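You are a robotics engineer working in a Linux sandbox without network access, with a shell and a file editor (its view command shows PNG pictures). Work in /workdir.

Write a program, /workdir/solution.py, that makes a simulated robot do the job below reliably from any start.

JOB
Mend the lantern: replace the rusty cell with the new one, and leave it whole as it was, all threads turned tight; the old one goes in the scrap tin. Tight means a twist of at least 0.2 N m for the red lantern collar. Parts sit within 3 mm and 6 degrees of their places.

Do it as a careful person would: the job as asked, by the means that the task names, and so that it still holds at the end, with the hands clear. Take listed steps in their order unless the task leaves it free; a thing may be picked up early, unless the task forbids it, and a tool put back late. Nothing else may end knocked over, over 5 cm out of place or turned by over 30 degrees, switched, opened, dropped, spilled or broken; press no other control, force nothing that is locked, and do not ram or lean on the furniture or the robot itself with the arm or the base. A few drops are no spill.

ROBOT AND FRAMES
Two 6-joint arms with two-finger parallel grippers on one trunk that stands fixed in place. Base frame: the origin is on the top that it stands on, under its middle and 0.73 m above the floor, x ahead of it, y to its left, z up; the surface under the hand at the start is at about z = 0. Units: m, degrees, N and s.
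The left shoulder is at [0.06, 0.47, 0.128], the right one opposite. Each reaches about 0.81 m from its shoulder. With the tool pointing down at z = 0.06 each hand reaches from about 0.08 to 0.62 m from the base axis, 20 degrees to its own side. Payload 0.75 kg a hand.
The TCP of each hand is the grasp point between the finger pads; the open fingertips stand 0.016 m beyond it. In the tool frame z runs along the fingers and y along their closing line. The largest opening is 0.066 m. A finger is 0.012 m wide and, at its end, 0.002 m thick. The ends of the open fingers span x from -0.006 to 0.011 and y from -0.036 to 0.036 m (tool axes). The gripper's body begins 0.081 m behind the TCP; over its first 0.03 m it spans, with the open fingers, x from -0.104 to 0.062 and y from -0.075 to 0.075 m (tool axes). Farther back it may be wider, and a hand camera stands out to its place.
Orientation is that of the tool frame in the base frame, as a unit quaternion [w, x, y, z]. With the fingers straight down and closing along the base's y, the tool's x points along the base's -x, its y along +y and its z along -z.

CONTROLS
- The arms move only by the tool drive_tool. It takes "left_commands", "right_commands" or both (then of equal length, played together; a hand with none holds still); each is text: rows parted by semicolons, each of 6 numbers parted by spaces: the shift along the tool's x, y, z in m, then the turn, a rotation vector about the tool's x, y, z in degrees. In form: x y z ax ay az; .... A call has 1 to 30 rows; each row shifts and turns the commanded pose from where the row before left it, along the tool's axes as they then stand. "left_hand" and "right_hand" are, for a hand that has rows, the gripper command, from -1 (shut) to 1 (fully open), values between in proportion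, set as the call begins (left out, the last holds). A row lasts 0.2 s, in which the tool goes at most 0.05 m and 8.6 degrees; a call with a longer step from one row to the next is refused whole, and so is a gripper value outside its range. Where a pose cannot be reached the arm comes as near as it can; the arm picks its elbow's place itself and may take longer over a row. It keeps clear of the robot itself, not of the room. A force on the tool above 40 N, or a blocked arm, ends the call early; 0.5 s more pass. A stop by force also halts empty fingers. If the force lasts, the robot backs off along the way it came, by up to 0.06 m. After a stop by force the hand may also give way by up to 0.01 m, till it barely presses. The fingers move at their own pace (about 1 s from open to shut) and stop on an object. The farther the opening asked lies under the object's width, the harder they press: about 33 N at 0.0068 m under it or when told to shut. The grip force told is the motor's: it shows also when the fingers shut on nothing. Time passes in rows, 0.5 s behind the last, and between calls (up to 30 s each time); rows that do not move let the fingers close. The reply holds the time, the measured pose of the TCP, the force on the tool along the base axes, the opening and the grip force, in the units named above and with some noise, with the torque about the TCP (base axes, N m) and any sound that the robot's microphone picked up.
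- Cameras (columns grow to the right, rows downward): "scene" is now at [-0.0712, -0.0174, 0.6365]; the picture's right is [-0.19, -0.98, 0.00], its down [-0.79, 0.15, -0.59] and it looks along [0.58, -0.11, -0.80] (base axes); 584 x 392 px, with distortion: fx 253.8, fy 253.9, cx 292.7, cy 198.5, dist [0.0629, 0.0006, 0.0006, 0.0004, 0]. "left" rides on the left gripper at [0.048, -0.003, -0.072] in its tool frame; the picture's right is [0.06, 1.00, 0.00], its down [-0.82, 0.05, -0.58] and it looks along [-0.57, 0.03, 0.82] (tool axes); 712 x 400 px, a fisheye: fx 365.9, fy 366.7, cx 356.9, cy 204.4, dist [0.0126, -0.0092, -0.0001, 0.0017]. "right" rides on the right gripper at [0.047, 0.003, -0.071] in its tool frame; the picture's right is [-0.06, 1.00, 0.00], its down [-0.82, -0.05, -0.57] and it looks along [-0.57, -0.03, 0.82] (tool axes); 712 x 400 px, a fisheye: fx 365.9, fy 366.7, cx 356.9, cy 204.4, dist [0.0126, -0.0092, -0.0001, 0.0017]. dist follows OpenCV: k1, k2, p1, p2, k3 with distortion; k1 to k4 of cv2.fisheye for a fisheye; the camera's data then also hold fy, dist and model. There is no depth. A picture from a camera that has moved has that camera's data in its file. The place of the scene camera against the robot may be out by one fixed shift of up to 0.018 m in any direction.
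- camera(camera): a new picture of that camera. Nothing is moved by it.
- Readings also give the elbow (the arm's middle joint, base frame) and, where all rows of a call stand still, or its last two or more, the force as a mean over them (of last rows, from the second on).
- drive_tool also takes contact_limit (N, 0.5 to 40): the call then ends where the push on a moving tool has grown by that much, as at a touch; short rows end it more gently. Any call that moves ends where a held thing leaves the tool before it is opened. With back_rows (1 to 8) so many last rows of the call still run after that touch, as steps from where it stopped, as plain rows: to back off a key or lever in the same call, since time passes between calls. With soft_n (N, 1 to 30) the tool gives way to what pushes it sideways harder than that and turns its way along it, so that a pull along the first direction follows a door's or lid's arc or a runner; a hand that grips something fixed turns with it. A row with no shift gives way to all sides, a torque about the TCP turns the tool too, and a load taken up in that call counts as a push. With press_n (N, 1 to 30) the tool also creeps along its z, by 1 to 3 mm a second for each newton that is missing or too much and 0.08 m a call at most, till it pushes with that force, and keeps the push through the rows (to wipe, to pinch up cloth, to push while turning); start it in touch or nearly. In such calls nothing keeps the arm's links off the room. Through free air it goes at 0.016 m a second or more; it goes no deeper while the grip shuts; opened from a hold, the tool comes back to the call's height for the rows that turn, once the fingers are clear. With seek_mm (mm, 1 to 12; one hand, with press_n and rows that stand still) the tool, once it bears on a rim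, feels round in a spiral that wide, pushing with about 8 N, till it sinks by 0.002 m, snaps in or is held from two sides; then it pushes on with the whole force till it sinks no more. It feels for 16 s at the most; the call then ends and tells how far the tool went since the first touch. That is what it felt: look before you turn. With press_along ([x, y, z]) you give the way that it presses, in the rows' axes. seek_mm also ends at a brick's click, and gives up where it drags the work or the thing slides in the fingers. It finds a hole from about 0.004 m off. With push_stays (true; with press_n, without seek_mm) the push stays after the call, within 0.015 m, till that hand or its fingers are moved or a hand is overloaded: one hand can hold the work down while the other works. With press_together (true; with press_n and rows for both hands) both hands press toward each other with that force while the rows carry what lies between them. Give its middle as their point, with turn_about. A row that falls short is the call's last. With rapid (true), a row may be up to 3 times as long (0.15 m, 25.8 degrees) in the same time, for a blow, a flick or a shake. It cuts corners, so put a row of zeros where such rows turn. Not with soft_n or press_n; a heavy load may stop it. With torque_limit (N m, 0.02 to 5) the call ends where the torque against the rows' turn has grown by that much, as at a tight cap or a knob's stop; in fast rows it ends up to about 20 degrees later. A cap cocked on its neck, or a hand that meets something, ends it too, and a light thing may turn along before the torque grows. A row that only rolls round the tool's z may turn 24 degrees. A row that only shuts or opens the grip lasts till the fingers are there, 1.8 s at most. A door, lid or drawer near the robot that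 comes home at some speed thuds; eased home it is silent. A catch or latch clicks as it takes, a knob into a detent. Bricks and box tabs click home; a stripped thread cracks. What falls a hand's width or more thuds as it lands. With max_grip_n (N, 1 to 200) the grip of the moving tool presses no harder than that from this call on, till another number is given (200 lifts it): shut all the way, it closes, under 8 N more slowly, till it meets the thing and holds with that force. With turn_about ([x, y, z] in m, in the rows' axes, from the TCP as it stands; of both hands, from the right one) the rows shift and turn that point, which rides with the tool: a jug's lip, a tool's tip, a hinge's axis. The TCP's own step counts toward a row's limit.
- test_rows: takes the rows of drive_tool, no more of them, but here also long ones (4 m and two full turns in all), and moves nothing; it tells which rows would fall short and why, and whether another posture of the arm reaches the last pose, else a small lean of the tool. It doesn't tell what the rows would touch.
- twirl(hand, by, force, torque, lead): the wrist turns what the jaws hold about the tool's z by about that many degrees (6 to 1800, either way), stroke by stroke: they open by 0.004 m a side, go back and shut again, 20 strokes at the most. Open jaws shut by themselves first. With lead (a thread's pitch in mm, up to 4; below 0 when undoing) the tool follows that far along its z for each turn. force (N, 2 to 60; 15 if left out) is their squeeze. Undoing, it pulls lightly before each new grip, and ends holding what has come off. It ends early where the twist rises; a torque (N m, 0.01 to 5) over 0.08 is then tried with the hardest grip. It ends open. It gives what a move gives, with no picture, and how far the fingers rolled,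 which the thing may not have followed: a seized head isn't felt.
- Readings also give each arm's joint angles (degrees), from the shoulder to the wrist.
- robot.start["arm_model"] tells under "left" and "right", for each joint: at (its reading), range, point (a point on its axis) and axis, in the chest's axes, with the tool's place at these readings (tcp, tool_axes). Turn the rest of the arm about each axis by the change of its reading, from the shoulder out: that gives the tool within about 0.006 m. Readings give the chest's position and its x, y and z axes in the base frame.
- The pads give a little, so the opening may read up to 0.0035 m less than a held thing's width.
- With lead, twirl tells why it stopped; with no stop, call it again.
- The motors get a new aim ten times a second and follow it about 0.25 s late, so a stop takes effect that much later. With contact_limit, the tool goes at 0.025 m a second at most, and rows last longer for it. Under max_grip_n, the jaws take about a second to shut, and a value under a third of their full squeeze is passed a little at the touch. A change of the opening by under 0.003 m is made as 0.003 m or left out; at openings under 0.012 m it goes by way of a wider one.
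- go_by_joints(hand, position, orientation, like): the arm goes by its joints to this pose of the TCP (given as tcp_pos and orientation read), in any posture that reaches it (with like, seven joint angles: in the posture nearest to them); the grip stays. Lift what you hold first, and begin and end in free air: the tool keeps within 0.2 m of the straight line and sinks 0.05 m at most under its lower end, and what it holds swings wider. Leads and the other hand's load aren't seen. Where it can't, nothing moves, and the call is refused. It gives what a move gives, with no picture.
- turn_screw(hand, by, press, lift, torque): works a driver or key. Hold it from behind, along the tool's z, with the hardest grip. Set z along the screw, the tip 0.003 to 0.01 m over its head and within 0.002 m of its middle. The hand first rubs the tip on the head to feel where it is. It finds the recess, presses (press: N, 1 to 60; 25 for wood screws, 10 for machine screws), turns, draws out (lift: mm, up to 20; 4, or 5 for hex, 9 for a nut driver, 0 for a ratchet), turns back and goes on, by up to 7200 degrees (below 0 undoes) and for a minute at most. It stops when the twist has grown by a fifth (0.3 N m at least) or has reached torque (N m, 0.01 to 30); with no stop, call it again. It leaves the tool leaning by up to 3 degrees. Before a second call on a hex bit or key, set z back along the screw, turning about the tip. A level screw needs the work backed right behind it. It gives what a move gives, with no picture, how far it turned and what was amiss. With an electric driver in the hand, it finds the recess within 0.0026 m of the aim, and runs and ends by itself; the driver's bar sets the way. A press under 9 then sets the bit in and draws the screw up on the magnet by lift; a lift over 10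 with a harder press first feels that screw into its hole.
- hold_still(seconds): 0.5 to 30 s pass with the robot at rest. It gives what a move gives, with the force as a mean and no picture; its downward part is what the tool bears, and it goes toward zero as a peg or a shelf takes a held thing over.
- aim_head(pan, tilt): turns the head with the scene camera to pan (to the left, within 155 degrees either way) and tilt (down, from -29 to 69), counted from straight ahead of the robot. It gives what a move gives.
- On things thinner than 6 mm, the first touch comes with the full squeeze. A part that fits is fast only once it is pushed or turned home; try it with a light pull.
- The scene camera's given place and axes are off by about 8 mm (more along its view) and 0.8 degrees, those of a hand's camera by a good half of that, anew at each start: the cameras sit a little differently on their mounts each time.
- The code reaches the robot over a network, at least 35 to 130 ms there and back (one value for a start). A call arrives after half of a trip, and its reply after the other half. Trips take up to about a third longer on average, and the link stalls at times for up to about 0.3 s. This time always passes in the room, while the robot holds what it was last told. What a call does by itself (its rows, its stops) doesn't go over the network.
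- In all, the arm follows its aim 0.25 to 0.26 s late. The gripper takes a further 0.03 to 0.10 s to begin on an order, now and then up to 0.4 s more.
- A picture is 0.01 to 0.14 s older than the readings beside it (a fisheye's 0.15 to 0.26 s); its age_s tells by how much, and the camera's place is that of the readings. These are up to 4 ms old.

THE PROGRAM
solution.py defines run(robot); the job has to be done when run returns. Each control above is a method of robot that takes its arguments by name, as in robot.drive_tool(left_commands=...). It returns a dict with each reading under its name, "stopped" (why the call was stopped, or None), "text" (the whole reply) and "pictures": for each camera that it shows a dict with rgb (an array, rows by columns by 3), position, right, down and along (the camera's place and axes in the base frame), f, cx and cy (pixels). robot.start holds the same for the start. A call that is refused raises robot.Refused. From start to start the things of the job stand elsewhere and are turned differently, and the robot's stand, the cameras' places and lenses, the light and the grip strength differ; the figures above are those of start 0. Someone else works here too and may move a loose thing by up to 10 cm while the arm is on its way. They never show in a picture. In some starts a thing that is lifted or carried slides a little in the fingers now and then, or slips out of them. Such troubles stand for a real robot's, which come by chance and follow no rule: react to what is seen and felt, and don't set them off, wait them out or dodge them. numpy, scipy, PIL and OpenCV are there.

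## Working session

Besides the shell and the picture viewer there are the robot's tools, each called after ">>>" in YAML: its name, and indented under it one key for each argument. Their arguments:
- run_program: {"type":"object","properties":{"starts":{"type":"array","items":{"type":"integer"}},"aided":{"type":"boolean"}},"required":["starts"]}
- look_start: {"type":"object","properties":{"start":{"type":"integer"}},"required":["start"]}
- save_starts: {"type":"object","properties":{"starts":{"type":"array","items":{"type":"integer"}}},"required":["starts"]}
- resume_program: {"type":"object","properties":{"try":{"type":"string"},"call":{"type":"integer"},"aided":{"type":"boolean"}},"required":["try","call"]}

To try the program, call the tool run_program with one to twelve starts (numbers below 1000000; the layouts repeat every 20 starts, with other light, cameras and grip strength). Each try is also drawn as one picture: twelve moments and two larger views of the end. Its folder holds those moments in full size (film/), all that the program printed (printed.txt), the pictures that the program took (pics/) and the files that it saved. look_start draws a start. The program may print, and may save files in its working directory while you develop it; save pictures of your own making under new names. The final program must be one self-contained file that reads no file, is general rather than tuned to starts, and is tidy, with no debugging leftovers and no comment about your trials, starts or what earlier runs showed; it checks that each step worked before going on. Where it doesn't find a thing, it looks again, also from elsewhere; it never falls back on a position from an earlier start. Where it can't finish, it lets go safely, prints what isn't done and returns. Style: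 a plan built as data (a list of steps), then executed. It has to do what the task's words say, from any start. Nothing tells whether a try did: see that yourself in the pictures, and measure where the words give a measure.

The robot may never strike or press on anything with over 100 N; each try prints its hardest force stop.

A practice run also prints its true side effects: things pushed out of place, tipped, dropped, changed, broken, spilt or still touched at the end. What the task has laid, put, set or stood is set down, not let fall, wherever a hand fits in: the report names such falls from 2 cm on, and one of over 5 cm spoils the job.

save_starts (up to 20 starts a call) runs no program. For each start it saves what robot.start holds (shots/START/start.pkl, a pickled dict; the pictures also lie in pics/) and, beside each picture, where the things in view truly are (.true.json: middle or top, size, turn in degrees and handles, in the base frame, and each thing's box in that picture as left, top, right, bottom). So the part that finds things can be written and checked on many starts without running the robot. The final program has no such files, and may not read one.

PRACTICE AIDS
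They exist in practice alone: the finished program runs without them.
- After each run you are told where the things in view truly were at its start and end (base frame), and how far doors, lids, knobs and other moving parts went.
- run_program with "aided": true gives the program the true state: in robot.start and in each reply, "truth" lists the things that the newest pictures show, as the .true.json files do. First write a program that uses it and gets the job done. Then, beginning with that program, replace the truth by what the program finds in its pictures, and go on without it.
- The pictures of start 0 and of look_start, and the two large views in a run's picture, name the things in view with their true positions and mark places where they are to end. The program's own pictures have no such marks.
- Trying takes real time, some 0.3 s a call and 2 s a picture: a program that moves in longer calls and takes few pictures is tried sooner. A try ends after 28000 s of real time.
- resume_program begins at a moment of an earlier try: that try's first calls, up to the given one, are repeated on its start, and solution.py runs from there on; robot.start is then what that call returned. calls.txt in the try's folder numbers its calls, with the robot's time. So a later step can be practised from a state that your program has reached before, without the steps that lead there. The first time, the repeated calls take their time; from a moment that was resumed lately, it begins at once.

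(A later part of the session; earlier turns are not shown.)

```bash
cd /workdir; for f in runs/020_*/notes.txt; do echo $f; grep "DROP\|FELL\|DEVFAIL\|\[drive\|\[hold" $f | cut -d' ' -f1,3- | cut -c1-130 | paste -sd'|' | sed 's/|#[0-9]* DROP/\nDROP/g'; done
```

```text
runs/020_start40/notes.txt
#127 DROP collar [-21.2 -44.8   0. ] [302.8 118.3 139.1]|#132 FELL collar None
DROP globe [-53.1 -44.8   0. ] [270.5 119.6 128.1]|#157    [drive_tool] None ['heard: thud']|#158    [drive_tool] None ['heard: thud']|#161 FELL globe ([-0.047, 0.14, -0.706], 92)
runs/020_start42/notes.txt
#120 DROP collar [-0.2 63.3  0. ] [277.5 220.9 142.3]|#121    [drive_tool] None ['heard: thud']|#125 FELL collar None
DROP globe [ 1.4 25.2  0. ] [279.3 184.4 130.2]|#152 FELL globe None
DROP head [ 5.9 16.5  0. ] [282.9 176.3  93.1]|#182 FELL head None
DROP rusty cell [-2.4 56.9  0. ] [272.9 218.2  87.2]|#211 FELL rusty cell ([0.277, 0.299, 0.016], 90)
DROP new cell [ -7. -37.   0.] [271.  123.6  83.4]|#252 FELL new cell ([0.278, 0.042, 0.016], 90)
runs/020_start43/notes.txt
#121 DROP collar [12.2 77.6  0. ] [339.  237.5 142.1]|#122    [drive_tool] None ['heard: thud']|#126 FELL collar ([0.334, 0.369, 0.021], 180)
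DROP globe [-94.2 -25.4   0. ] [231.4 137.6 129.4]|#163    [drive_tool] None ['heard: thud']|#167 FELL globe ([0.235, 0.137, 0.033], 0)
DROP head [-54.3   9.3   0. ] [268.9 172.   94.5]|#195 FELL head ([0.206, 0.192, 0.019], 101)
DROP rusty cell [-26.1 -10.7   0. ] [296.6 150.2  85.6]|#234 FELL rusty cell ([0.21, 0.108, 0.016], 90)
DROP new cell [-34.5 -22.7   0. ] [290.7 137.2  85.4]|#277 FELL new cell ([0.29, 0.083, 0.032], 129)
runs/020_start44/notes.txt
#123 DROP collar [-47.3  60.2   0. ] [286.7 168.1 141.7]|#124    [drive_tool] None ['heard: thud']|#128 FELL collar ([0.262, 0.415, 0.029], 90)
DROP globe [-68.2  73.1   0. ] [265.8 183.4 133.5]|#161    [drive_tool] None ['heard: thud']|#165 FELL globe ([0.111, 0.332, 0.023], 92)|#166    [drive_tool] stopped in row 9 (left hand): the arm was blocked (upper arm on something outside); the commanded pose is now|#166 DEVFAIL the left arm was stopped: stopped in row 9 (left hand): the arm was blocked (upper arm on something outside); the com|#167    [drive_tool] None ['the left upper arm leant on something, up to 62 N', 'hardest press of base, trunk or arm so far: 356 N|#168    [drive_tool] None ['hardest press of base, trunk or arm so far: 356 N', 'stops so far: 1']|#169    [drive_tool] None ['hardest press of base, trunk or arm so far: 356 N', 'stops so far: 1']|#170    [hold_still] None ['hardest press of base, trunk or arm so far: 356 N', 'stops so far: 1']|#172    [drive_tool] None ['hardest press of base, trunk or arm so far: 356 N', 'stops so far: 1']|#173    [drive_tool] None ['hardest press of base, trunk or arm so far: 356 N', 'stops so far: 1']|#174    [drive_tool] None ['hardest press of base, trunk or arm so far: 356 N', 'stops so far: 1']|#175    [drive_tool] None ['hardest press of base, trunk or arm so far: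 356 N', 'stops so far: 1']|#176    [drive_tool] None ['hardest press of base, trunk or arm so far: 356 N', 'stops so far: 1']|#177    [drive_tool] None ['hardest press of base, trunk or arm so far: 356 N', 'stops so far: 1']|#178    [drive_tool] None ['hardest press of base, trunk or arm so far: 356 N', 'stops so far: 1']|#179    [drive_tool] None ['hardest press of base, trunk or arm so far: 356 N', 'stops so far: 1']|#180    [drive_tool] None ['hardest press of base, trunk or arm so far: 356 N', 'stops so far: 1']|#181    [drive_tool] None ['hardest press of base, trunk or arm so far: 356 N', 'stops so far: 1']|#182    [drive_tool] None ['hardest press of base, trunk or arm so far: 356 N', 'stops so far: 1']|#183    [drive_tool] None ['hardest press of base, trunk or arm so far: 356 N', 'stops so far: 1']|#184    [drive_tool] None ['hardest press of base, trunk or arm so far: 356 N', 'stops so far: 1']|#185    [drive_tool] None ['hardest press of base, trunk or arm so far: 356 N', 'stops so far: 1']|#186    [drive_tool] None ['hardest press of base, trunk or arm so far: 356 N', 'stops so far: 1']|#187    [drive_tool] None ['hardest press of base, trunk or arm so far: 356 N', 'stops so far: 1']|#188    [hold_still] None ['hardest press of base, trunk or arm so far: 356 N', 'stops so far: 1']|#190    [drive_tool] None ['hardest press of base, trunk or arm so far: 356 N', 'stops so far: 1']
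DROP head [-26.4  31.9   0. ] [307.3 141.   94.3]|#191    [drive_tool] None ['hardest press of base, trunk or arm so far: 356 N', 'stops so far: 1']|#192    [drive_tool] None ['hardest press of base, trunk or arm so far: 356 N', 'stops so far: 1']|#193    [drive_tool] None ['hardest press of base, trunk or arm so far: 356 N', 'stops so far: 1']|#195    [hold_still] None ['hardest press of base, trunk or arm so far: 356 N', 'stops so far: 1']|#196 FELL head ([0.24, 0.236, 0.019], 101)|#197    [drive_tool] None ['hardest press of base, trunk or arm so far: 356 N', 'stops so far: 1']|#198    [drive_tool] None ['hardest press of base, trunk or arm so far: 356 N', 'stops so far: 1']|#199    [hold_still] None ['hardest press of base, trunk or arm so far: 356 N', 'stops so far: 1']|#201    [drive_tool] None ['hardest press of base, trunk or arm so far: 356 N', 'stops so far: 1']|#202    [hold_still] None ['hardest press of base, trunk or arm so far: 356 N', 'stops so far: 1']|#204    [drive_tool] None ['hardest press of base, trunk or arm so far: 356 N', 'stops so far: 1']|#205    [hold_still] None ['hardest press of base, trunk or arm so far: 356 N', 'stops so far: 1']|#207    [drive_tool] None ['hardest press of base, trunk or arm so far: 356 N', 'stops so far: 1']|#208    [hold_still] None ['hardest press of base, trunk or arm so far: 356 N', 'stops so far: 1']|#210    [drive_tool] None ['hardest press of base, trunk or arm so far: 356 N', 'stops so far: 1']|#211    [drive_tool] None ['hardest press of base, trunk or arm so far: 356 N', 'stops so far: 1']|#212    [drive_tool] None ['hardest press of base, trunk or arm so far: 356 N', 'stops so far: 1']|#213    [hold_still] None ['hardest press of base, trunk or arm so far: 356 N', 'stops so far: 1']|#215    [drive_tool] None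 ['hardest press of base, trunk or arm so far: 356 N', 'stops so far: 1']|#216    [drive_tool] None ['hardest press of base, trunk or arm so far: 356 N', 'stops so far: 1']|#217    [drive_tool] None ['hardest press of base, trunk or arm so far: 356 N', 'stops so far: 1']|#218    [drive_tool] None ['hardest press of base, trunk or arm so far: 356 N', 'stops so far: 1']|#219    [drive_tool] None ['hardest press of base, trunk or arm so far: 356 N', 'stops so far: 1']|#220    [drive_tool] None ['hardest press of base, trunk or arm so far: 356 N', 'stops so far: 1']|#221    [drive_tool] None ['hardest press of base, trunk or arm so far: 356 N', 'stops so far: 1']|#222    [drive_tool] None ['hardest press of base, trunk or arm so far: 356 N', 'stops so far: 1']|#223    [drive_tool] None ['hardest press of base, trunk or arm so far: 356 N', 'stops so far: 1']|#224    [drive_tool] None ['hardest press of base, trunk or arm so far: 356 N', 'stops so far: 1']|#225    [drive_tool] None ['hardest press of base, trunk or arm so far: 356 N', 'stops so far: 1']|#226    [drive_tool] None ['hardest press of base, trunk or arm so far: 356 N', 'stops so far: 1']|#227    [drive_tool] None ['hardest press of base, trunk or arm so far: 356 N', 'stops so far: 1']|#228    [drive_tool] None ['hardest press of base, trunk or arm so far: 356 N', 'stops so far: 1']|#229    [drive_tool] None ['hardest press of base, trunk or arm so far: 356 N', 'stops so far: 1']|#230    [drive_tool] None ['hardest press of base, trunk or arm so far: 356 N', 'stops so far: 1']|#231    [hold_still] None ['hardest press of base, trunk or arm so far: 356 N', 'stops so far: 1']|#233    [drive_tool] None ['hardest press of base, trunk or arm so far: 356 N', 'stops so far: 1']
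DROP rusty cell [-5.5 79.6  0. ] [324.2 189.4  85.2]|#234    [drive_tool] None ['hardest press of base, trunk or arm so far: 356 N', 'stops so far: 1']|#235    [drive_tool] None ['hardest press of base, trunk or arm so far: 356 N', 'stops so far: 1']|#237    [hold_still] None ['hardest press of base, trunk or arm so far: 356 N', 'stops so far: 1']|#238 FELL rusty cell ([0.493, 0.341, 0.016], 90)|#239    [drive_tool] None ['hardest press of base, trunk or arm so far: 356 N', 'stops so far: 1']|#240    [hold_still] None ['hardest press of base, trunk or arm so far: 356 N', 'stops so far: 1']|#242    [drive_tool] None ['hardest press of base, trunk or arm so far: 356 N', 'stops so far: 1']|#243    [drive_tool] None ['hardest press of base, trunk or arm so far: 356 N', 'stops so far: 1']|#244    [hold_still] None ['hardest press of base, trunk or arm so far: 356 N', 'stops so far: 1']|#246    [drive_tool] None ['hardest press of base, trunk or arm so far: 356 N', 'stops so far: 1']|#247    [hold_still] None ['hardest press of base, trunk or arm so far: 356 N', 'stops so far: 1']|#249    [drive_tool] None ['hardest press of base, trunk or arm so far: 356 N', 'stops so far: 1']|#250    [hold_still] None ['hardest press of base, trunk or arm so far: 356 N', 'stops so far: 1']|#252    [drive_tool] None ['hardest press of base, trunk or arm so far: 356 N', 'stops so far: 1']|#253    [hold_still] None ['hardest press of base, trunk or arm so far: 356 N', 'stops so far: 1']|#255    [drive_tool] None ['hardest press of base, trunk or arm so far: 356 N', 'stops so far: 1']|#256    [hold_still] None ['hardest press of base, trunk or arm so far: 356 N', 'stops so far: 1']|#258    [drive_tool] None ['hardest press of base, trunk or arm so far: 356 N', 'stops so far: 1']|#259    [drive_tool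] None ['hardest press of base, trunk or arm so far: 356 N', 'stops so far: 1']|#260    [drive_tool] None ['hardest press of base, trunk or arm so far: 356 N', 'stops so far: 1']|#261    [drive_tool] None ['hardest press of base, trunk or arm so far: 356 N', 'stops so far: 1']|#262    [drive_tool] None ['hardest press of base, trunk or arm so far: 356 N', 'stops so far: 1']|#263    [drive_tool] None ['hardest press of base, trunk or arm so far: 356 N', 'stops so far: 1']|#264    [drive_tool] None ['hardest press of base, trunk or arm so far: 356 N', 'stops so far: 1']|#265    [drive_tool] None ['hardest press of base, trunk or arm so far: 356 N', 'stops so far: 1']|#266    [drive_tool] None ['hardest press of base, trunk or arm so far: 356 N', 'stops so far: 1']|#267    [drive_tool] None ['hardest press of base, trunk or arm so far: 356 N', 'stops so far: 1']|#268    [drive_tool] None ['hardest press of base, trunk or arm so far: 356 N', 'stops so far: 1']|#269    [hold_still] None ['hardest press of base, trunk or arm so far: 356 N', 'stops so far: 1']|#271    [drive_tool] None ['hardest press of base, trunk or arm so far: 356 N', 'stops so far: 1']|#272    [drive_tool] None ['hardest press of base, trunk or arm so far: 356 N', 'stops so far: 1']
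DROP new cell [-55.1 -12.3   0. ] [281.5  96.9  83.4]|#273    [drive_tool] None ['hardest press of base, trunk or arm so far: 356 N', 'stops so far: 1']|#274    [drive_tool] None ['hardest press of base, trunk or arm so far: 356 N', 'stops so far: 1']|#276    [hold_still] None ['hardest press of base, trunk or arm so far: 356 N', 'stops so far: 1']|#277 FELL new cell ([0.186, 0.076, 0.016], 90)|#278    [drive_tool] None ['hardest press of base, trunk or arm so far: 356 N', 'stops so far: 1']|#279    [hold_still] None ['hardest press of base, trunk or arm so far: 356 N', 'stops so far: 1']|#281    [drive_tool] None ['hardest press of base, trunk or arm so far: 356 N', 'stops so far: 1']|#282    [hold_still] None ['hardest press of base, trunk or arm so far: 356 N', 'stops so far: 1']|#284    [drive_tool] None ['hardest press of base, trunk or arm so far: 356 N', 'stops so far: 1']|#285    [hold_still] None ['hardest press of base, trunk or arm so far: 356 N', 'stops so far: 1']|#287    [drive_tool] None ['hardest press of base, trunk or arm so far: 356 N', 'stops so far: 1']|#288    [hold_still] None ['hardest press of base, trunk or arm so far: 356 N', 'stops so far: 1']
runs/020_start45/notes.txt
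#117 DROP collar [-24.8 -33.6   0. ] [298.8 124.3 140.9]|#122 FELL collar ([0.198, -0.059, 0.029], 90)
DROP globe [ 2.6 23.3  0. ] [328.8 182.2 130.7]|#159 FELL globe ([0.331, 0.418, 0.024], 92)
DROP head [-73.2 -61.2   0. ] [251.5  97.9  93.3]|#195    [drive_tool] None ['heard: thud']|#200 FELL head None
DROP rusty cell [-95.8 -27.3   0. ] [228.5 130.6  86.7]|#228 FELL rusty cell ([0.093, -0.062, 0.016], 90)
DROP new cell [-17.3 -14.8   0. ] [311.1 142.8  86.2]|#265 FELL new cell None
runs/020_start47/notes.txt
#133 DROP collar [-18.8  38.1   0. ] [260.6  99.9 139.2]|#138 FELL collar ([0.099, 0.337, 0.028], 90)
DROP globe [-20.9  46.4   0. ] [258.  111.4 131.9]|#167    [drive_tool] None ['heard: thud']|#171 FELL globe ([0.089, 0.277, 0.024], 92)|#172    [drive_tool] stopped in row 8 (left hand): the arm was blocked (upper arm on something outside); the commanded pose is now|#172 DEVFAIL the left arm was stopped: stopped in row 8 (left hand): the arm was blocked (upper arm on something outside); the com|#173    [drive_tool] None ['the left upper arm leant on something, up to 14 N', 'hardest press of base, trunk or arm so far: 97 N'|#174    [drive_tool] None ['hardest press of base, trunk or arm so far: 97 N', 'stops so far: 1']|#175    [hold_still] None ['hardest press of base, trunk or arm so far: 97 N', 'stops so far: 1']|#177    [drive_tool] None ['hardest press of base, trunk or arm so far: 97 N', 'stops so far: 1']|#178    [drive_tool] None ['hardest press of base, trunk or arm so far: 97 N', 'stops so far: 1']|#179    [drive_tool] None ['hardest press of base, trunk or arm so far: 97 N', 'stops so far: 1']|#180    [drive_tool] None ['hardest press of base, trunk or arm so far: 97 N', 'stops so far: 1']|#181    [drive_tool] None ['hardest press of base, trunk or arm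 so far: 97 N', 'stops so far: 1']|#182    [drive_tool] None ['hardest press of base, trunk or arm so far: 97 N', 'stops so far: 1']|#183    [drive_tool] None ['hardest press of base, trunk or arm so far: 97 N', 'stops so far: 1']|#184    [drive_tool] None ['hardest press of base, trunk or arm so far: 97 N', 'stops so far: 1']|#185    [drive_tool] None ['hardest press of base, trunk or arm so far: 97 N', 'stops so far: 1']|#186    [drive_tool] None ['hardest press of base, trunk or arm so far: 97 N', 'stops so far: 1']|#187    [drive_tool] None ['hardest press of base, trunk or arm so far: 97 N', 'stops so far: 1']|#188    [drive_tool] None ['hardest press of base, trunk or arm so far: 97 N', 'stops so far: 1']|#189    [drive_tool] None ['hardest press of base, trunk or arm so far: 97 N', 'stops so far: 1']|#190    [drive_tool] None ['hardest press of base, trunk or arm so far: 97 N', 'stops so far: 1']|#191    [drive_tool] None ['hardest press of base, trunk or arm so far: 97 N', 'stops so far: 1']|#192    [hold_still] None ['hardest press of base, trunk or arm so far: 97 N', 'stops so far: 1']|#194    [drive_tool] None ['hardest press of base, trunk or arm so far: 97 N', 'stops so far: 1']
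< truncated lines 32-33 >
...e ['hardest press of base, trunk or arm so far: 97 N', 'stops so far: 1']|#259    [drive_tool] None ['hardest press of base, trunk or arm so far: 97 N', 'stops so far: 1']|#260    [drive_tool] None ['hardest press of base, trunk or arm so far: 97 N', 'stops so far: 1']|#261    [drive_tool] None ['hardest press of base, trunk or arm so far: 97 N', 'stops so far: 1']|#262    [hold_still] None ['hardest press of base, trunk or arm so far: 97 N', 'stops so far: 1']|#264    [drive_tool] None ['hardest press of base, trunk or arm so far: 97 N', 'stops so far: 1']|#265    [drive_tool] None ['hardest press of base, trunk or arm so far: 97 N', 'stops so far: 1']|#266    [drive_tool] None ['hardest press of base, trunk or arm so far: 97 N', 'stops so far: 1']|#267    [drive_tool] None ['hardest press of base, trunk or arm so far: 97 N', 'stops so far: 1']|#268    [drive_tool] None ['hardest press of base, trunk or arm so far: 97 N', 'stops so far: 1']|#269    [drive_tool] None ['hardest press of base, trunk or arm so far: 97 N', 'stops so far: 1']|#270    [drive_tool] None ['hardest press of base, trunk or arm so far: 97 N', 'stops so far: 1']|#271    [drive_tool] None ['hardest press of base, trunk or arm so far: 97 N', 'stops so far: 1']|#272    [drive_tool] None ['hardest press of base, trunk or arm so far: 97 N', 'stops so far: 1']|#273    [drive_tool] None ['hardest press of base, trunk or arm so far: 97 N', 'stops so far: 1']|#274    [drive_tool] None ['hardest press of base, trunk or arm so far: 97 N', 'stops so far: 1']|#275    [drive_tool] None ['hardest press of base, trunk or arm so far: 97 N', 'stops so far: 1']|#276    [hold_still] None ['hardest press of base, trunk or arm so far: 97 N', 'stops so far: 1']|#278    [drive_tool] None ['hardest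 press of base, trunk or arm so far: 97 N', 'stops so far: 1']
DROP new cell [-52.9  29.9   0. ] [226.8  93.3 122.8]|#279    [drive_tool] None ['heard: thud', 'hardest press of base, trunk or arm so far: 97 N', 'stops so far: 1']|#280    [drive_tool] None ['hardest press of base, trunk or arm so far: 97 N', 'stops so far: 1']|#282    [hold_still] None ['hardest press of base, trunk or arm so far: 97 N', 'stops so far: 1']|#283 FELL new cell ([0.138, 0.094, 0.016], 90)|#284    [drive_tool] None ['hardest press of base, trunk or arm so far: 97 N', 'stops so far: 1']|#285    [hold_still] None ['hardest press of base, trunk or arm so far: 97 N', 'stops so far: 1']|#287    [drive_tool] None ['hardest press of base, trunk or arm so far: 97 N', 'stops so far: 1']|#288    [hold_still] None ['hardest press of base, trunk or arm so far: 97 N', 'stops so far: 1']|#290    [drive_tool] None ['hardest press of base, trunk or arm so far: 97 N', 'stops so far: 1']|#291    [hold_still] None ['hardest press of base, trunk or arm so far: 97 N', 'stops so far: 1']|#293    [drive_tool] None ['hardest press of base, trunk or arm so far: 97 N', 'stops so far: 1']|#294    [hold_still] None ['hardest press of base, trunk or arm so far: 97 N', 'stops so far: 1']
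runs/020_start49/notes.txt
#122 DROP collar [-58.6 -58.2   0. ] [263.4  98.8 139. ]|#123    [drive_tool] None ['heard: thud']|#127 FELL collar ([-0.025, -0.234, 0.029], 90)
runs/020_start50/notes.txt
#125 DROP collar [39.4 77.6  0. ] [314.1 237.9 140.8]|#126    [drive_tool] None ['heard: thud']|#130 FELL collar ([0.049, 0.294, 0.021], 180)
DROP globe [ 5.7 14.6  0. ] [280.  175.  129.8]|#165 FELL globe ([0.279, 0.182, 0.116], 36)|#177 DEVFAIL there is no room to grip the head|#177 DEVFAIL there is no room to grip the rusty cell|#197 DEVFAIL the left arm cannot reach [0.319 0.015 0.239]
runs/020_start52/notes.txt
#128 DROP collar [-19.2  52.8   0. ] [319.1 117.7 140.5]|#129    [drive_tool] None ['heard: thud']|#133 FELL collar ([0.393, 0.664, 0.028], 90)|#142    [drive_tool] stopped in row 6 (left hand): the force on the tool passed its limit at 53 N (the readings are from after the|#142 DEVFAIL the left arm was stopped: stopped in row 6 (left hand): the force on the tool passed its limit at 53 N (the readings |#143    [drive_tool] None ['stops so far: 1, the hardest at 53 N']|#144    [drive_tool] None ['stops so far: 1, the hardest at 53 N']|#145    [drive_tool] None ['stops so far: 1, the hardest at 53 N']|#146    [hold_still] None ['stops so far: 1, the hardest at 53 N']|#148    [drive_tool] None ['stops so far: 1, the hardest at 53 N']|#149    [drive_tool] None ['stops so far: 1, the hardest at 53 N']|#150    [drive_tool] None ['stops so far: 1, the hardest at 53 N']|#151    [drive_tool] None ['stops so far: 1, the hardest at 53 N']|#152    [drive_tool] None ['stops so far: 1, the hardest at 53 N']|#153    [drive_tool] None ['stops so far: 1, the hardest at 53 N']|#154    [drive_tool] None ['stops so far: 1, the hardest at 53 N']|#155    [drive_tool] None ['stops so far: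 1, the hardest at 53 N']|#156    [drive_tool] None ['stops so far: 1, the hardest at 53 N']|#157    [drive_tool] None ['stops so far: 1, the hardest at 53 N']|#158    [drive_tool] None ['stops so far: 1, the hardest at 53 N']|#159    [drive_tool] None ['stops so far: 1, the hardest at 53 N']|#160    [drive_tool] None ['stops so far: 1, the hardest at 53 N']|#161    [drive_tool] None ['stops so far: 1, the hardest at 53 N']|#162    [drive_tool] None ['stops so far: 1, the hardest at 53 N']|#163    [drive_tool] None ['stops so far: 1, the hardest at 53 N']|#164    [hold_still] None ['stops so far: 1, the hardest at 53 N']|#166    [drive_tool] None ['stops so far: 1, the hardest at 53 N']
DROP globe [-41.7  63.    0. ] [296.3 131.5 121.9]|#167    [drive_tool] None ['stops so far: 1, the hardest at 53 N']|#168    [drive_tool] None ['stops so far: 1, the hardest at 53 N']|#170    [hold_still] None ['stops so far: 1, the hardest at 53 N']|#171 FELL globe ([0.285, 0.2, 0.033], 180)|#172    [drive_tool] None ['stops so far: 1, the hardest at 53 N']|#173    [drive_tool] None ['stops so far: 1, the hardest at 53 N']|#174    [hold_still] None ['stops so far: 1, the hardest at 53 N']|#176    [drive_tool] None ['stops so far: 1, the hardest at 53 N']|#177    [drive_tool] None ['stops so far: 1, the hardest at 53 N']|#178    [hold_still] None ['stops so far: 1, the hardest at 53 N']|#180    [drive_tool] None ['stops so far: 1, the hardest at 53 N']|#181    [drive_tool] None ['stops so far: 1, the hardest at 53 N']|#182    [hold_still] None ['stops so far: 1, the hardest at 53 N']|#184    [drive_tool] None ['stops so far: 1, the hardest at 53 N']|#185    [drive_tool] None ['stops so far: 1, the hardest at 53 N']|#186    [hold_still] None ['stops so far: 1, the hardest at 53 N']|#188    [drive_tool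] None ['stops so far: 1, the hardest at 53 N']|#189    [drive_tool] None ['stops so far: 1, the hardest at 53 N']|#190    [drive_tool] None ['stops so far: 1, the hardest at 53 N']|#191    [hold_still] None ['stops so far: 1, the hardest at 53 N']|#193    [drive_tool] None ['stops so far: 1, the hardest at 53 N']|#194    [drive_tool] None ['stops so far: 1, the hardest at 53 N']|#195    [drive_tool] None ['stops so far: 1, the hardest at 53 N']|#196    [drive_tool] None ['stops so far: 1, the hardest at 53 N']|#197    [drive_tool] None ['stops so far: 1, the hardest at 53 N']|#198    [drive_tool] None ['stops so far: 1, the hardest at 53 N']|#199    [drive_tool] None ['stops so far: 1, the hardest at 53 N']|#200    [drive_tool] None ['stops so far: 1, the hardest at 53 N']|#201    [drive_tool] None ['stops so far: 1, the hardest at 53 N']|#202    [drive_tool] None ['stops so far: 1, the hardest at 53 N']|#203    [drive_tool] None ['stops so far: 1, the hardest at 53 N']|#204    [drive_tool] None ['stops so far: 1, the hardest at 53 N']|#205    [drive_tool] None ['stops so far: 1, the hardest at 53 N']|#206    [drive_tool] None ['stops so far: 1, the hardest at 53 N']|#207    [drive_tool] None ['stops so far: 1, the hardest at 53 N']|#208    [drive_tool] None ['stops so far: 1, the hardest at 53 N']|#209    [drive_tool] None ['stops so far: 1, the hardest at 53 N']|#210    [drive_tool] None ['stops so far: 1, the hardest at 53 N']|#211    [hold_still] None ['stops so far: 1, the hardest at 53 N']|#213    [drive_tool] None ['stops so far: 1, the hardest at 53 N']
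DROP head [-79.9  21.5   0. ] [258.7  92.6  88. ]|#214    [drive_tool] None ['stops so far: 1, the hardest at 53 N']|#215    [drive_tool] None ['stops so far: 1, the hardest at 53 N']|#216    [drive_tool] None ['stops so far: 1, the hardest at 53 N']|#218    [hold_still] None ['stops so far: 1, the hardest at 53 N']|#219 FELL head ([0.099, 0.122, 0.019], 101)|#220    [drive_tool] None ['stops so far: 1, the hardest at 53 N']|#221    [drive_tool] None ['stops so far: 1, the hardest at 53 N']|#222    [hold_still] None ['stops so far: 1, the hardest at 53 N']|#224    [drive_tool] None ['stops so far: 1, the hardest at 53 N']|#225    [hold_still] None ['stops so far: 1, the hardest at 53 N']|#227    [drive_tool] None ['stops so far: 1, the hardest at 53 N']|#228    [drive_tool] None ['stops so far: 1, the hardest at 53 N']|#229    [hold_still] None ['stops so far: 1, the hardest at 53 N']|#231    [drive_tool] None ['stops so far: 1, the hardest at 53 N']|#232    [drive_tool] None ['stops so far: 1, the hardest at 53 N']|#233    [hold_still] None ['stops so far: 1, the hardest at 53 N']|#235    [drive_tool] None ['stops so far: 1, the hardest at 53 N']|#236    [drive_tool] None ['stops so far: 1, the hardest at 53 N']|#237    [drive_tool] None ['stops so far: 1, the hardest at 53 N']|#238    [hold_still] None ['stops so far: 1, the hardest at 53 N']|#240    [drive_tool] None ['stops so far: 1, the hardest at 53 N']|#241    [drive_tool] None ['stops so far: 1, the hardest at 53 N']|#242    [drive_tool] None ['stops so far: 1, the hardest at 53 N']|#243    [drive_tool] None ['stops so far: 1, the hardest at 53 N']|#244    [drive_tool] None ['stops so far: 1, the hardest at 53 N']|#245    [drive_tool] None ['stops so far: 1, the hardest at 53 N']|#246    [drive_tool] None ['stops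 so far: 1, the hardest at 53 N']|#247    [drive_tool] None ['stops so far: 1, the hardest at 53 N']|#248    [drive_tool] None ['stops so far: 1, the hardest at 53 N']|#249    [drive_tool] None ['stops so far: 1, the hardest at 53 N']|#250    [drive_tool] None ['stops so far: 1, the hardest at 53 N']|#251    [drive_tool] None ['stops so far: 1, the hardest at 53 N']|#252    [drive_tool] None ['stops so far: 1, the hardest at 53 N']|#253    [drive_tool] None ['stops so far: 1, the hardest at 53 N']|#254    [drive_tool] None ['stops so far: 1, the hardest at 53 N']|#255    [hold_still] None ['stops so far: 1, the hardest at 53 N']|#257    [drive_tool] None ['stops so far: 1, the hardest at 53 N']
DROP rusty cell [-75.3  -5.9   0. ] [265.6  63.2  83. ]|#258    [drive_tool] None ['stops so far: 1, the hardest at 53 N']|#259    [drive_tool] None ['stops so far: 1, the hardest at 53 N']|#261    [hold_still] None ['stops so far: 1, the hardest at 53 N']|#262 FELL rusty cell ([0.194, 0.056, 0.016], 90)|#263    [drive_tool] None ['stops so far: 1, the hardest at 53 N']|#264    [drive_tool] None ['stops so far: 1, the hardest at 53 N']|#265    [hold_still] None ['stops so far: 1, the hardest at 53 N']|#267    [drive_tool] None ['stops so far: 1, the hardest at 53 N']|#268    [drive_tool] None ['stops so far: 1, the hardest at 53 N']|#269    [hold_still] None ['stops so far: 1, the hardest at 53 N']|#271    [drive_tool] None ['stops so far: 1, the hardest at 53 N']|#272    [drive_tool] None ['stops so far: 1, the hardest at 53 N']|#273    [hold_still] None ['stops so far: 1, the hardest at 53 N']|#275    [drive_tool] None ['stops so far: 1, the hardest at 53 N']|#276    [drive_tool] None ['stops so far: 1, the hardest at 53 N']|#277    [hold_still] None ['stops so far: 1, the hardest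 at 53 N']|#279    [drive_tool] None ['stops so far: 1, the hardest at 53 N']|#280    [drive_tool] None ['stops so far: 1, the hardest at 53 N']|#281    [drive_tool] None ['stops so far: 1, the hardest at 53 N']|#282    [hold_still] None ['stops so far: 1, the hardest at 53 N']|#284    [drive_tool] None ['stops so far: 1, the hardest at 53 N']|#285    [drive_tool] None ['stops so far: 1, the hardest at 53 N']|#286    [drive_tool] None ['stops so far: 1, the hardest at 53 N']|#287    [hold_still] None ['stops so far: 1, the hardest at 53 N']|#289    [drive_tool] None ['stops so far: 1, the hardest at 53 N']|#290    [drive_tool] None ['stops so far: 1, the hardest at 53 N']|#291    [drive_tool] None ['stops so far: 1, the hardest at 53 N']|#292    [drive_tool] None ['stops so far: 1, the hardest at 53 N']|#293    [drive_tool] None ['stops so far: 1, the hardest at 53 N']|#294    [drive_tool] None ['stops so far: 1, the hardest at 53 N']|#295    [drive_tool] None ['stops so far: 1, the hardest at 53 N']|#296    [drive_tool] None ['stops so far: 1, the hardest at 53 N']|#297    [drive_tool] None ['stops so far: 1, the hardest at 53 N']|#298    [drive_tool] None ['stops so far: 1, the hardest at 53 N']|#299    [drive_tool] None ['stops so far: 1, the hardest at 53 N']|#300    [drive_tool] None ['stops so far: 1, the hardest at 53 N']|#301    [hold_still] None ['stops so far: 1, the hardest at 53 N']|#303    [drive_tool] None ['stops so far: 1, the hardest at 53 N']|#304    [drive_tool] None ['stops so far: 1, the hardest at 53 N']
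DROP new cell [ 1.8 28.8  0. ] [341.6  93.4  85. ]|#305    [drive_tool] None ['stops so far: 1, the hardest at 53 N']|#306    [drive_tool] None ['stops so far: 1, the hardest at 53 N']|#308    [hold_still] None ['stops so far: 1, the hardest at 53 N']|#309 FELL new cell ([0.346, 0.157, 0.022], 103)|#310    [drive_tool] None ['stops so far: 1, the hardest at 53 N']|#311    [drive_tool] None ['stops so far: 1, the hardest at 53 N']|#312    [hold_still] None ['stops so far: 1, the hardest at 53 N']|#314    [drive_tool] None ['stops so far: 1, the hardest at 53 N']|#315    [drive_tool] None ['stops so far: 1, the hardest at 53 N']|#316    [hold_still] None ['stops so far: 1, the hardest at 53 N']|#318    [drive_tool] None ['stops so far: 1, the hardest at 53 N']|#319    [drive_tool] None ['stops so far: 1, the hardest at 53 N']|#320    [hold_still] None ['stops so far: 1, the hardest at 53 N']|#322    [drive_tool] None ['stops so far: 1, the hardest at 53 N']|#323    [drive_tool] None ['stops so far: 1, the hardest at 53 N']|#324    [hold_still] None ['stops so far: 1, the hardest at 53 N']
runs/020_start54/notes.txt
#116 DROP collar [-25.   30.5   0. ] [296.  136.9 140.2]|#121 FELL collar ([0.251, 0.187, 0.028], 163)
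DROP globe [-25.   57.5   0. ] [295.6 163.1 131.9]|#160 FELL globe ([0.172, 0.031, 0.024], 92)
DROP head [-8.9 78.3  0. ] [311.6 185.7  96.6]|#200 FELL head ([0.316, 0.191, 0.086], 22)
DROP rusty cell [-2.5 16.6  0. ] [314.9 123.5 138.7]|#237 FELL rusty cell ([0.324, 0.129, 0.091], 0)|#279 DEVFAIL the new cell is not to be found
```

```bash
cd /workdir; ls; cat mk.sh; wc -l src/*.py dev/*.py
```

```text
dev
mk.sh
pics
runs
shots
solution.py
src
start0
#!/bin/bash
cd /workdir
if [ "$1" = final ]; then cat src/*.py | grep -v '#DBG' > solution.py; else cat src/*.py dev/dbg.py $1 > solution.py; fi
python -c "import ast;ast.parse(open('solution.py').read())"; wc -l solution.py
   189 src/10_base.py
   231 src/20_arm.py
   182 src/30_calib.py
   273 src/40_shapes.py
   580 src/60_job.py
    19 dev/a3.py
    18 dev/ba1.py
    25 dev/ba2.py
    28 dev/c1.py
    32 dev/c2.py
    11 dev/col.py
    25 dev/col2.py
    11 dev/crop.py
    75 dev/dbg.py
    43 dev/drop1.py
    19 dev/e1.py
    31 dev/e2.py
    27 dev/e3.py
    40 dev/e4.py
    37 dev/e5.py
    44 dev/e6.py
    24 dev/e7.py
    85 dev/e8.py
    21 dev/f1.py
    76 dev/fing.py
   115 dev/fit1.py
    17 dev/fr.py
    29 dev/fr2.py
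    36 dev/geo.py
    34 dev/k1.py
    35 dev/k2.py
    13 dev/kin.py
    39 dev/lib0.py
    12 dev/mont.py
    33 dev/off.py
    27 dev/off2.py
     7 dev/plot.py
    22 dev/rec.py
     5 dev/res.py
    26 dev/s1.py
    32 dev/s2.py
    15 dev/s3.py
    16 dev/t1.py
    11 dev/t2.py
     9 dev/t3.py
    16 dev/t4.py
    16 dev/t5.py
    13 dev/t6.py
    13 dev/tab.py
    55 dev/tex.py
  2792 total
```

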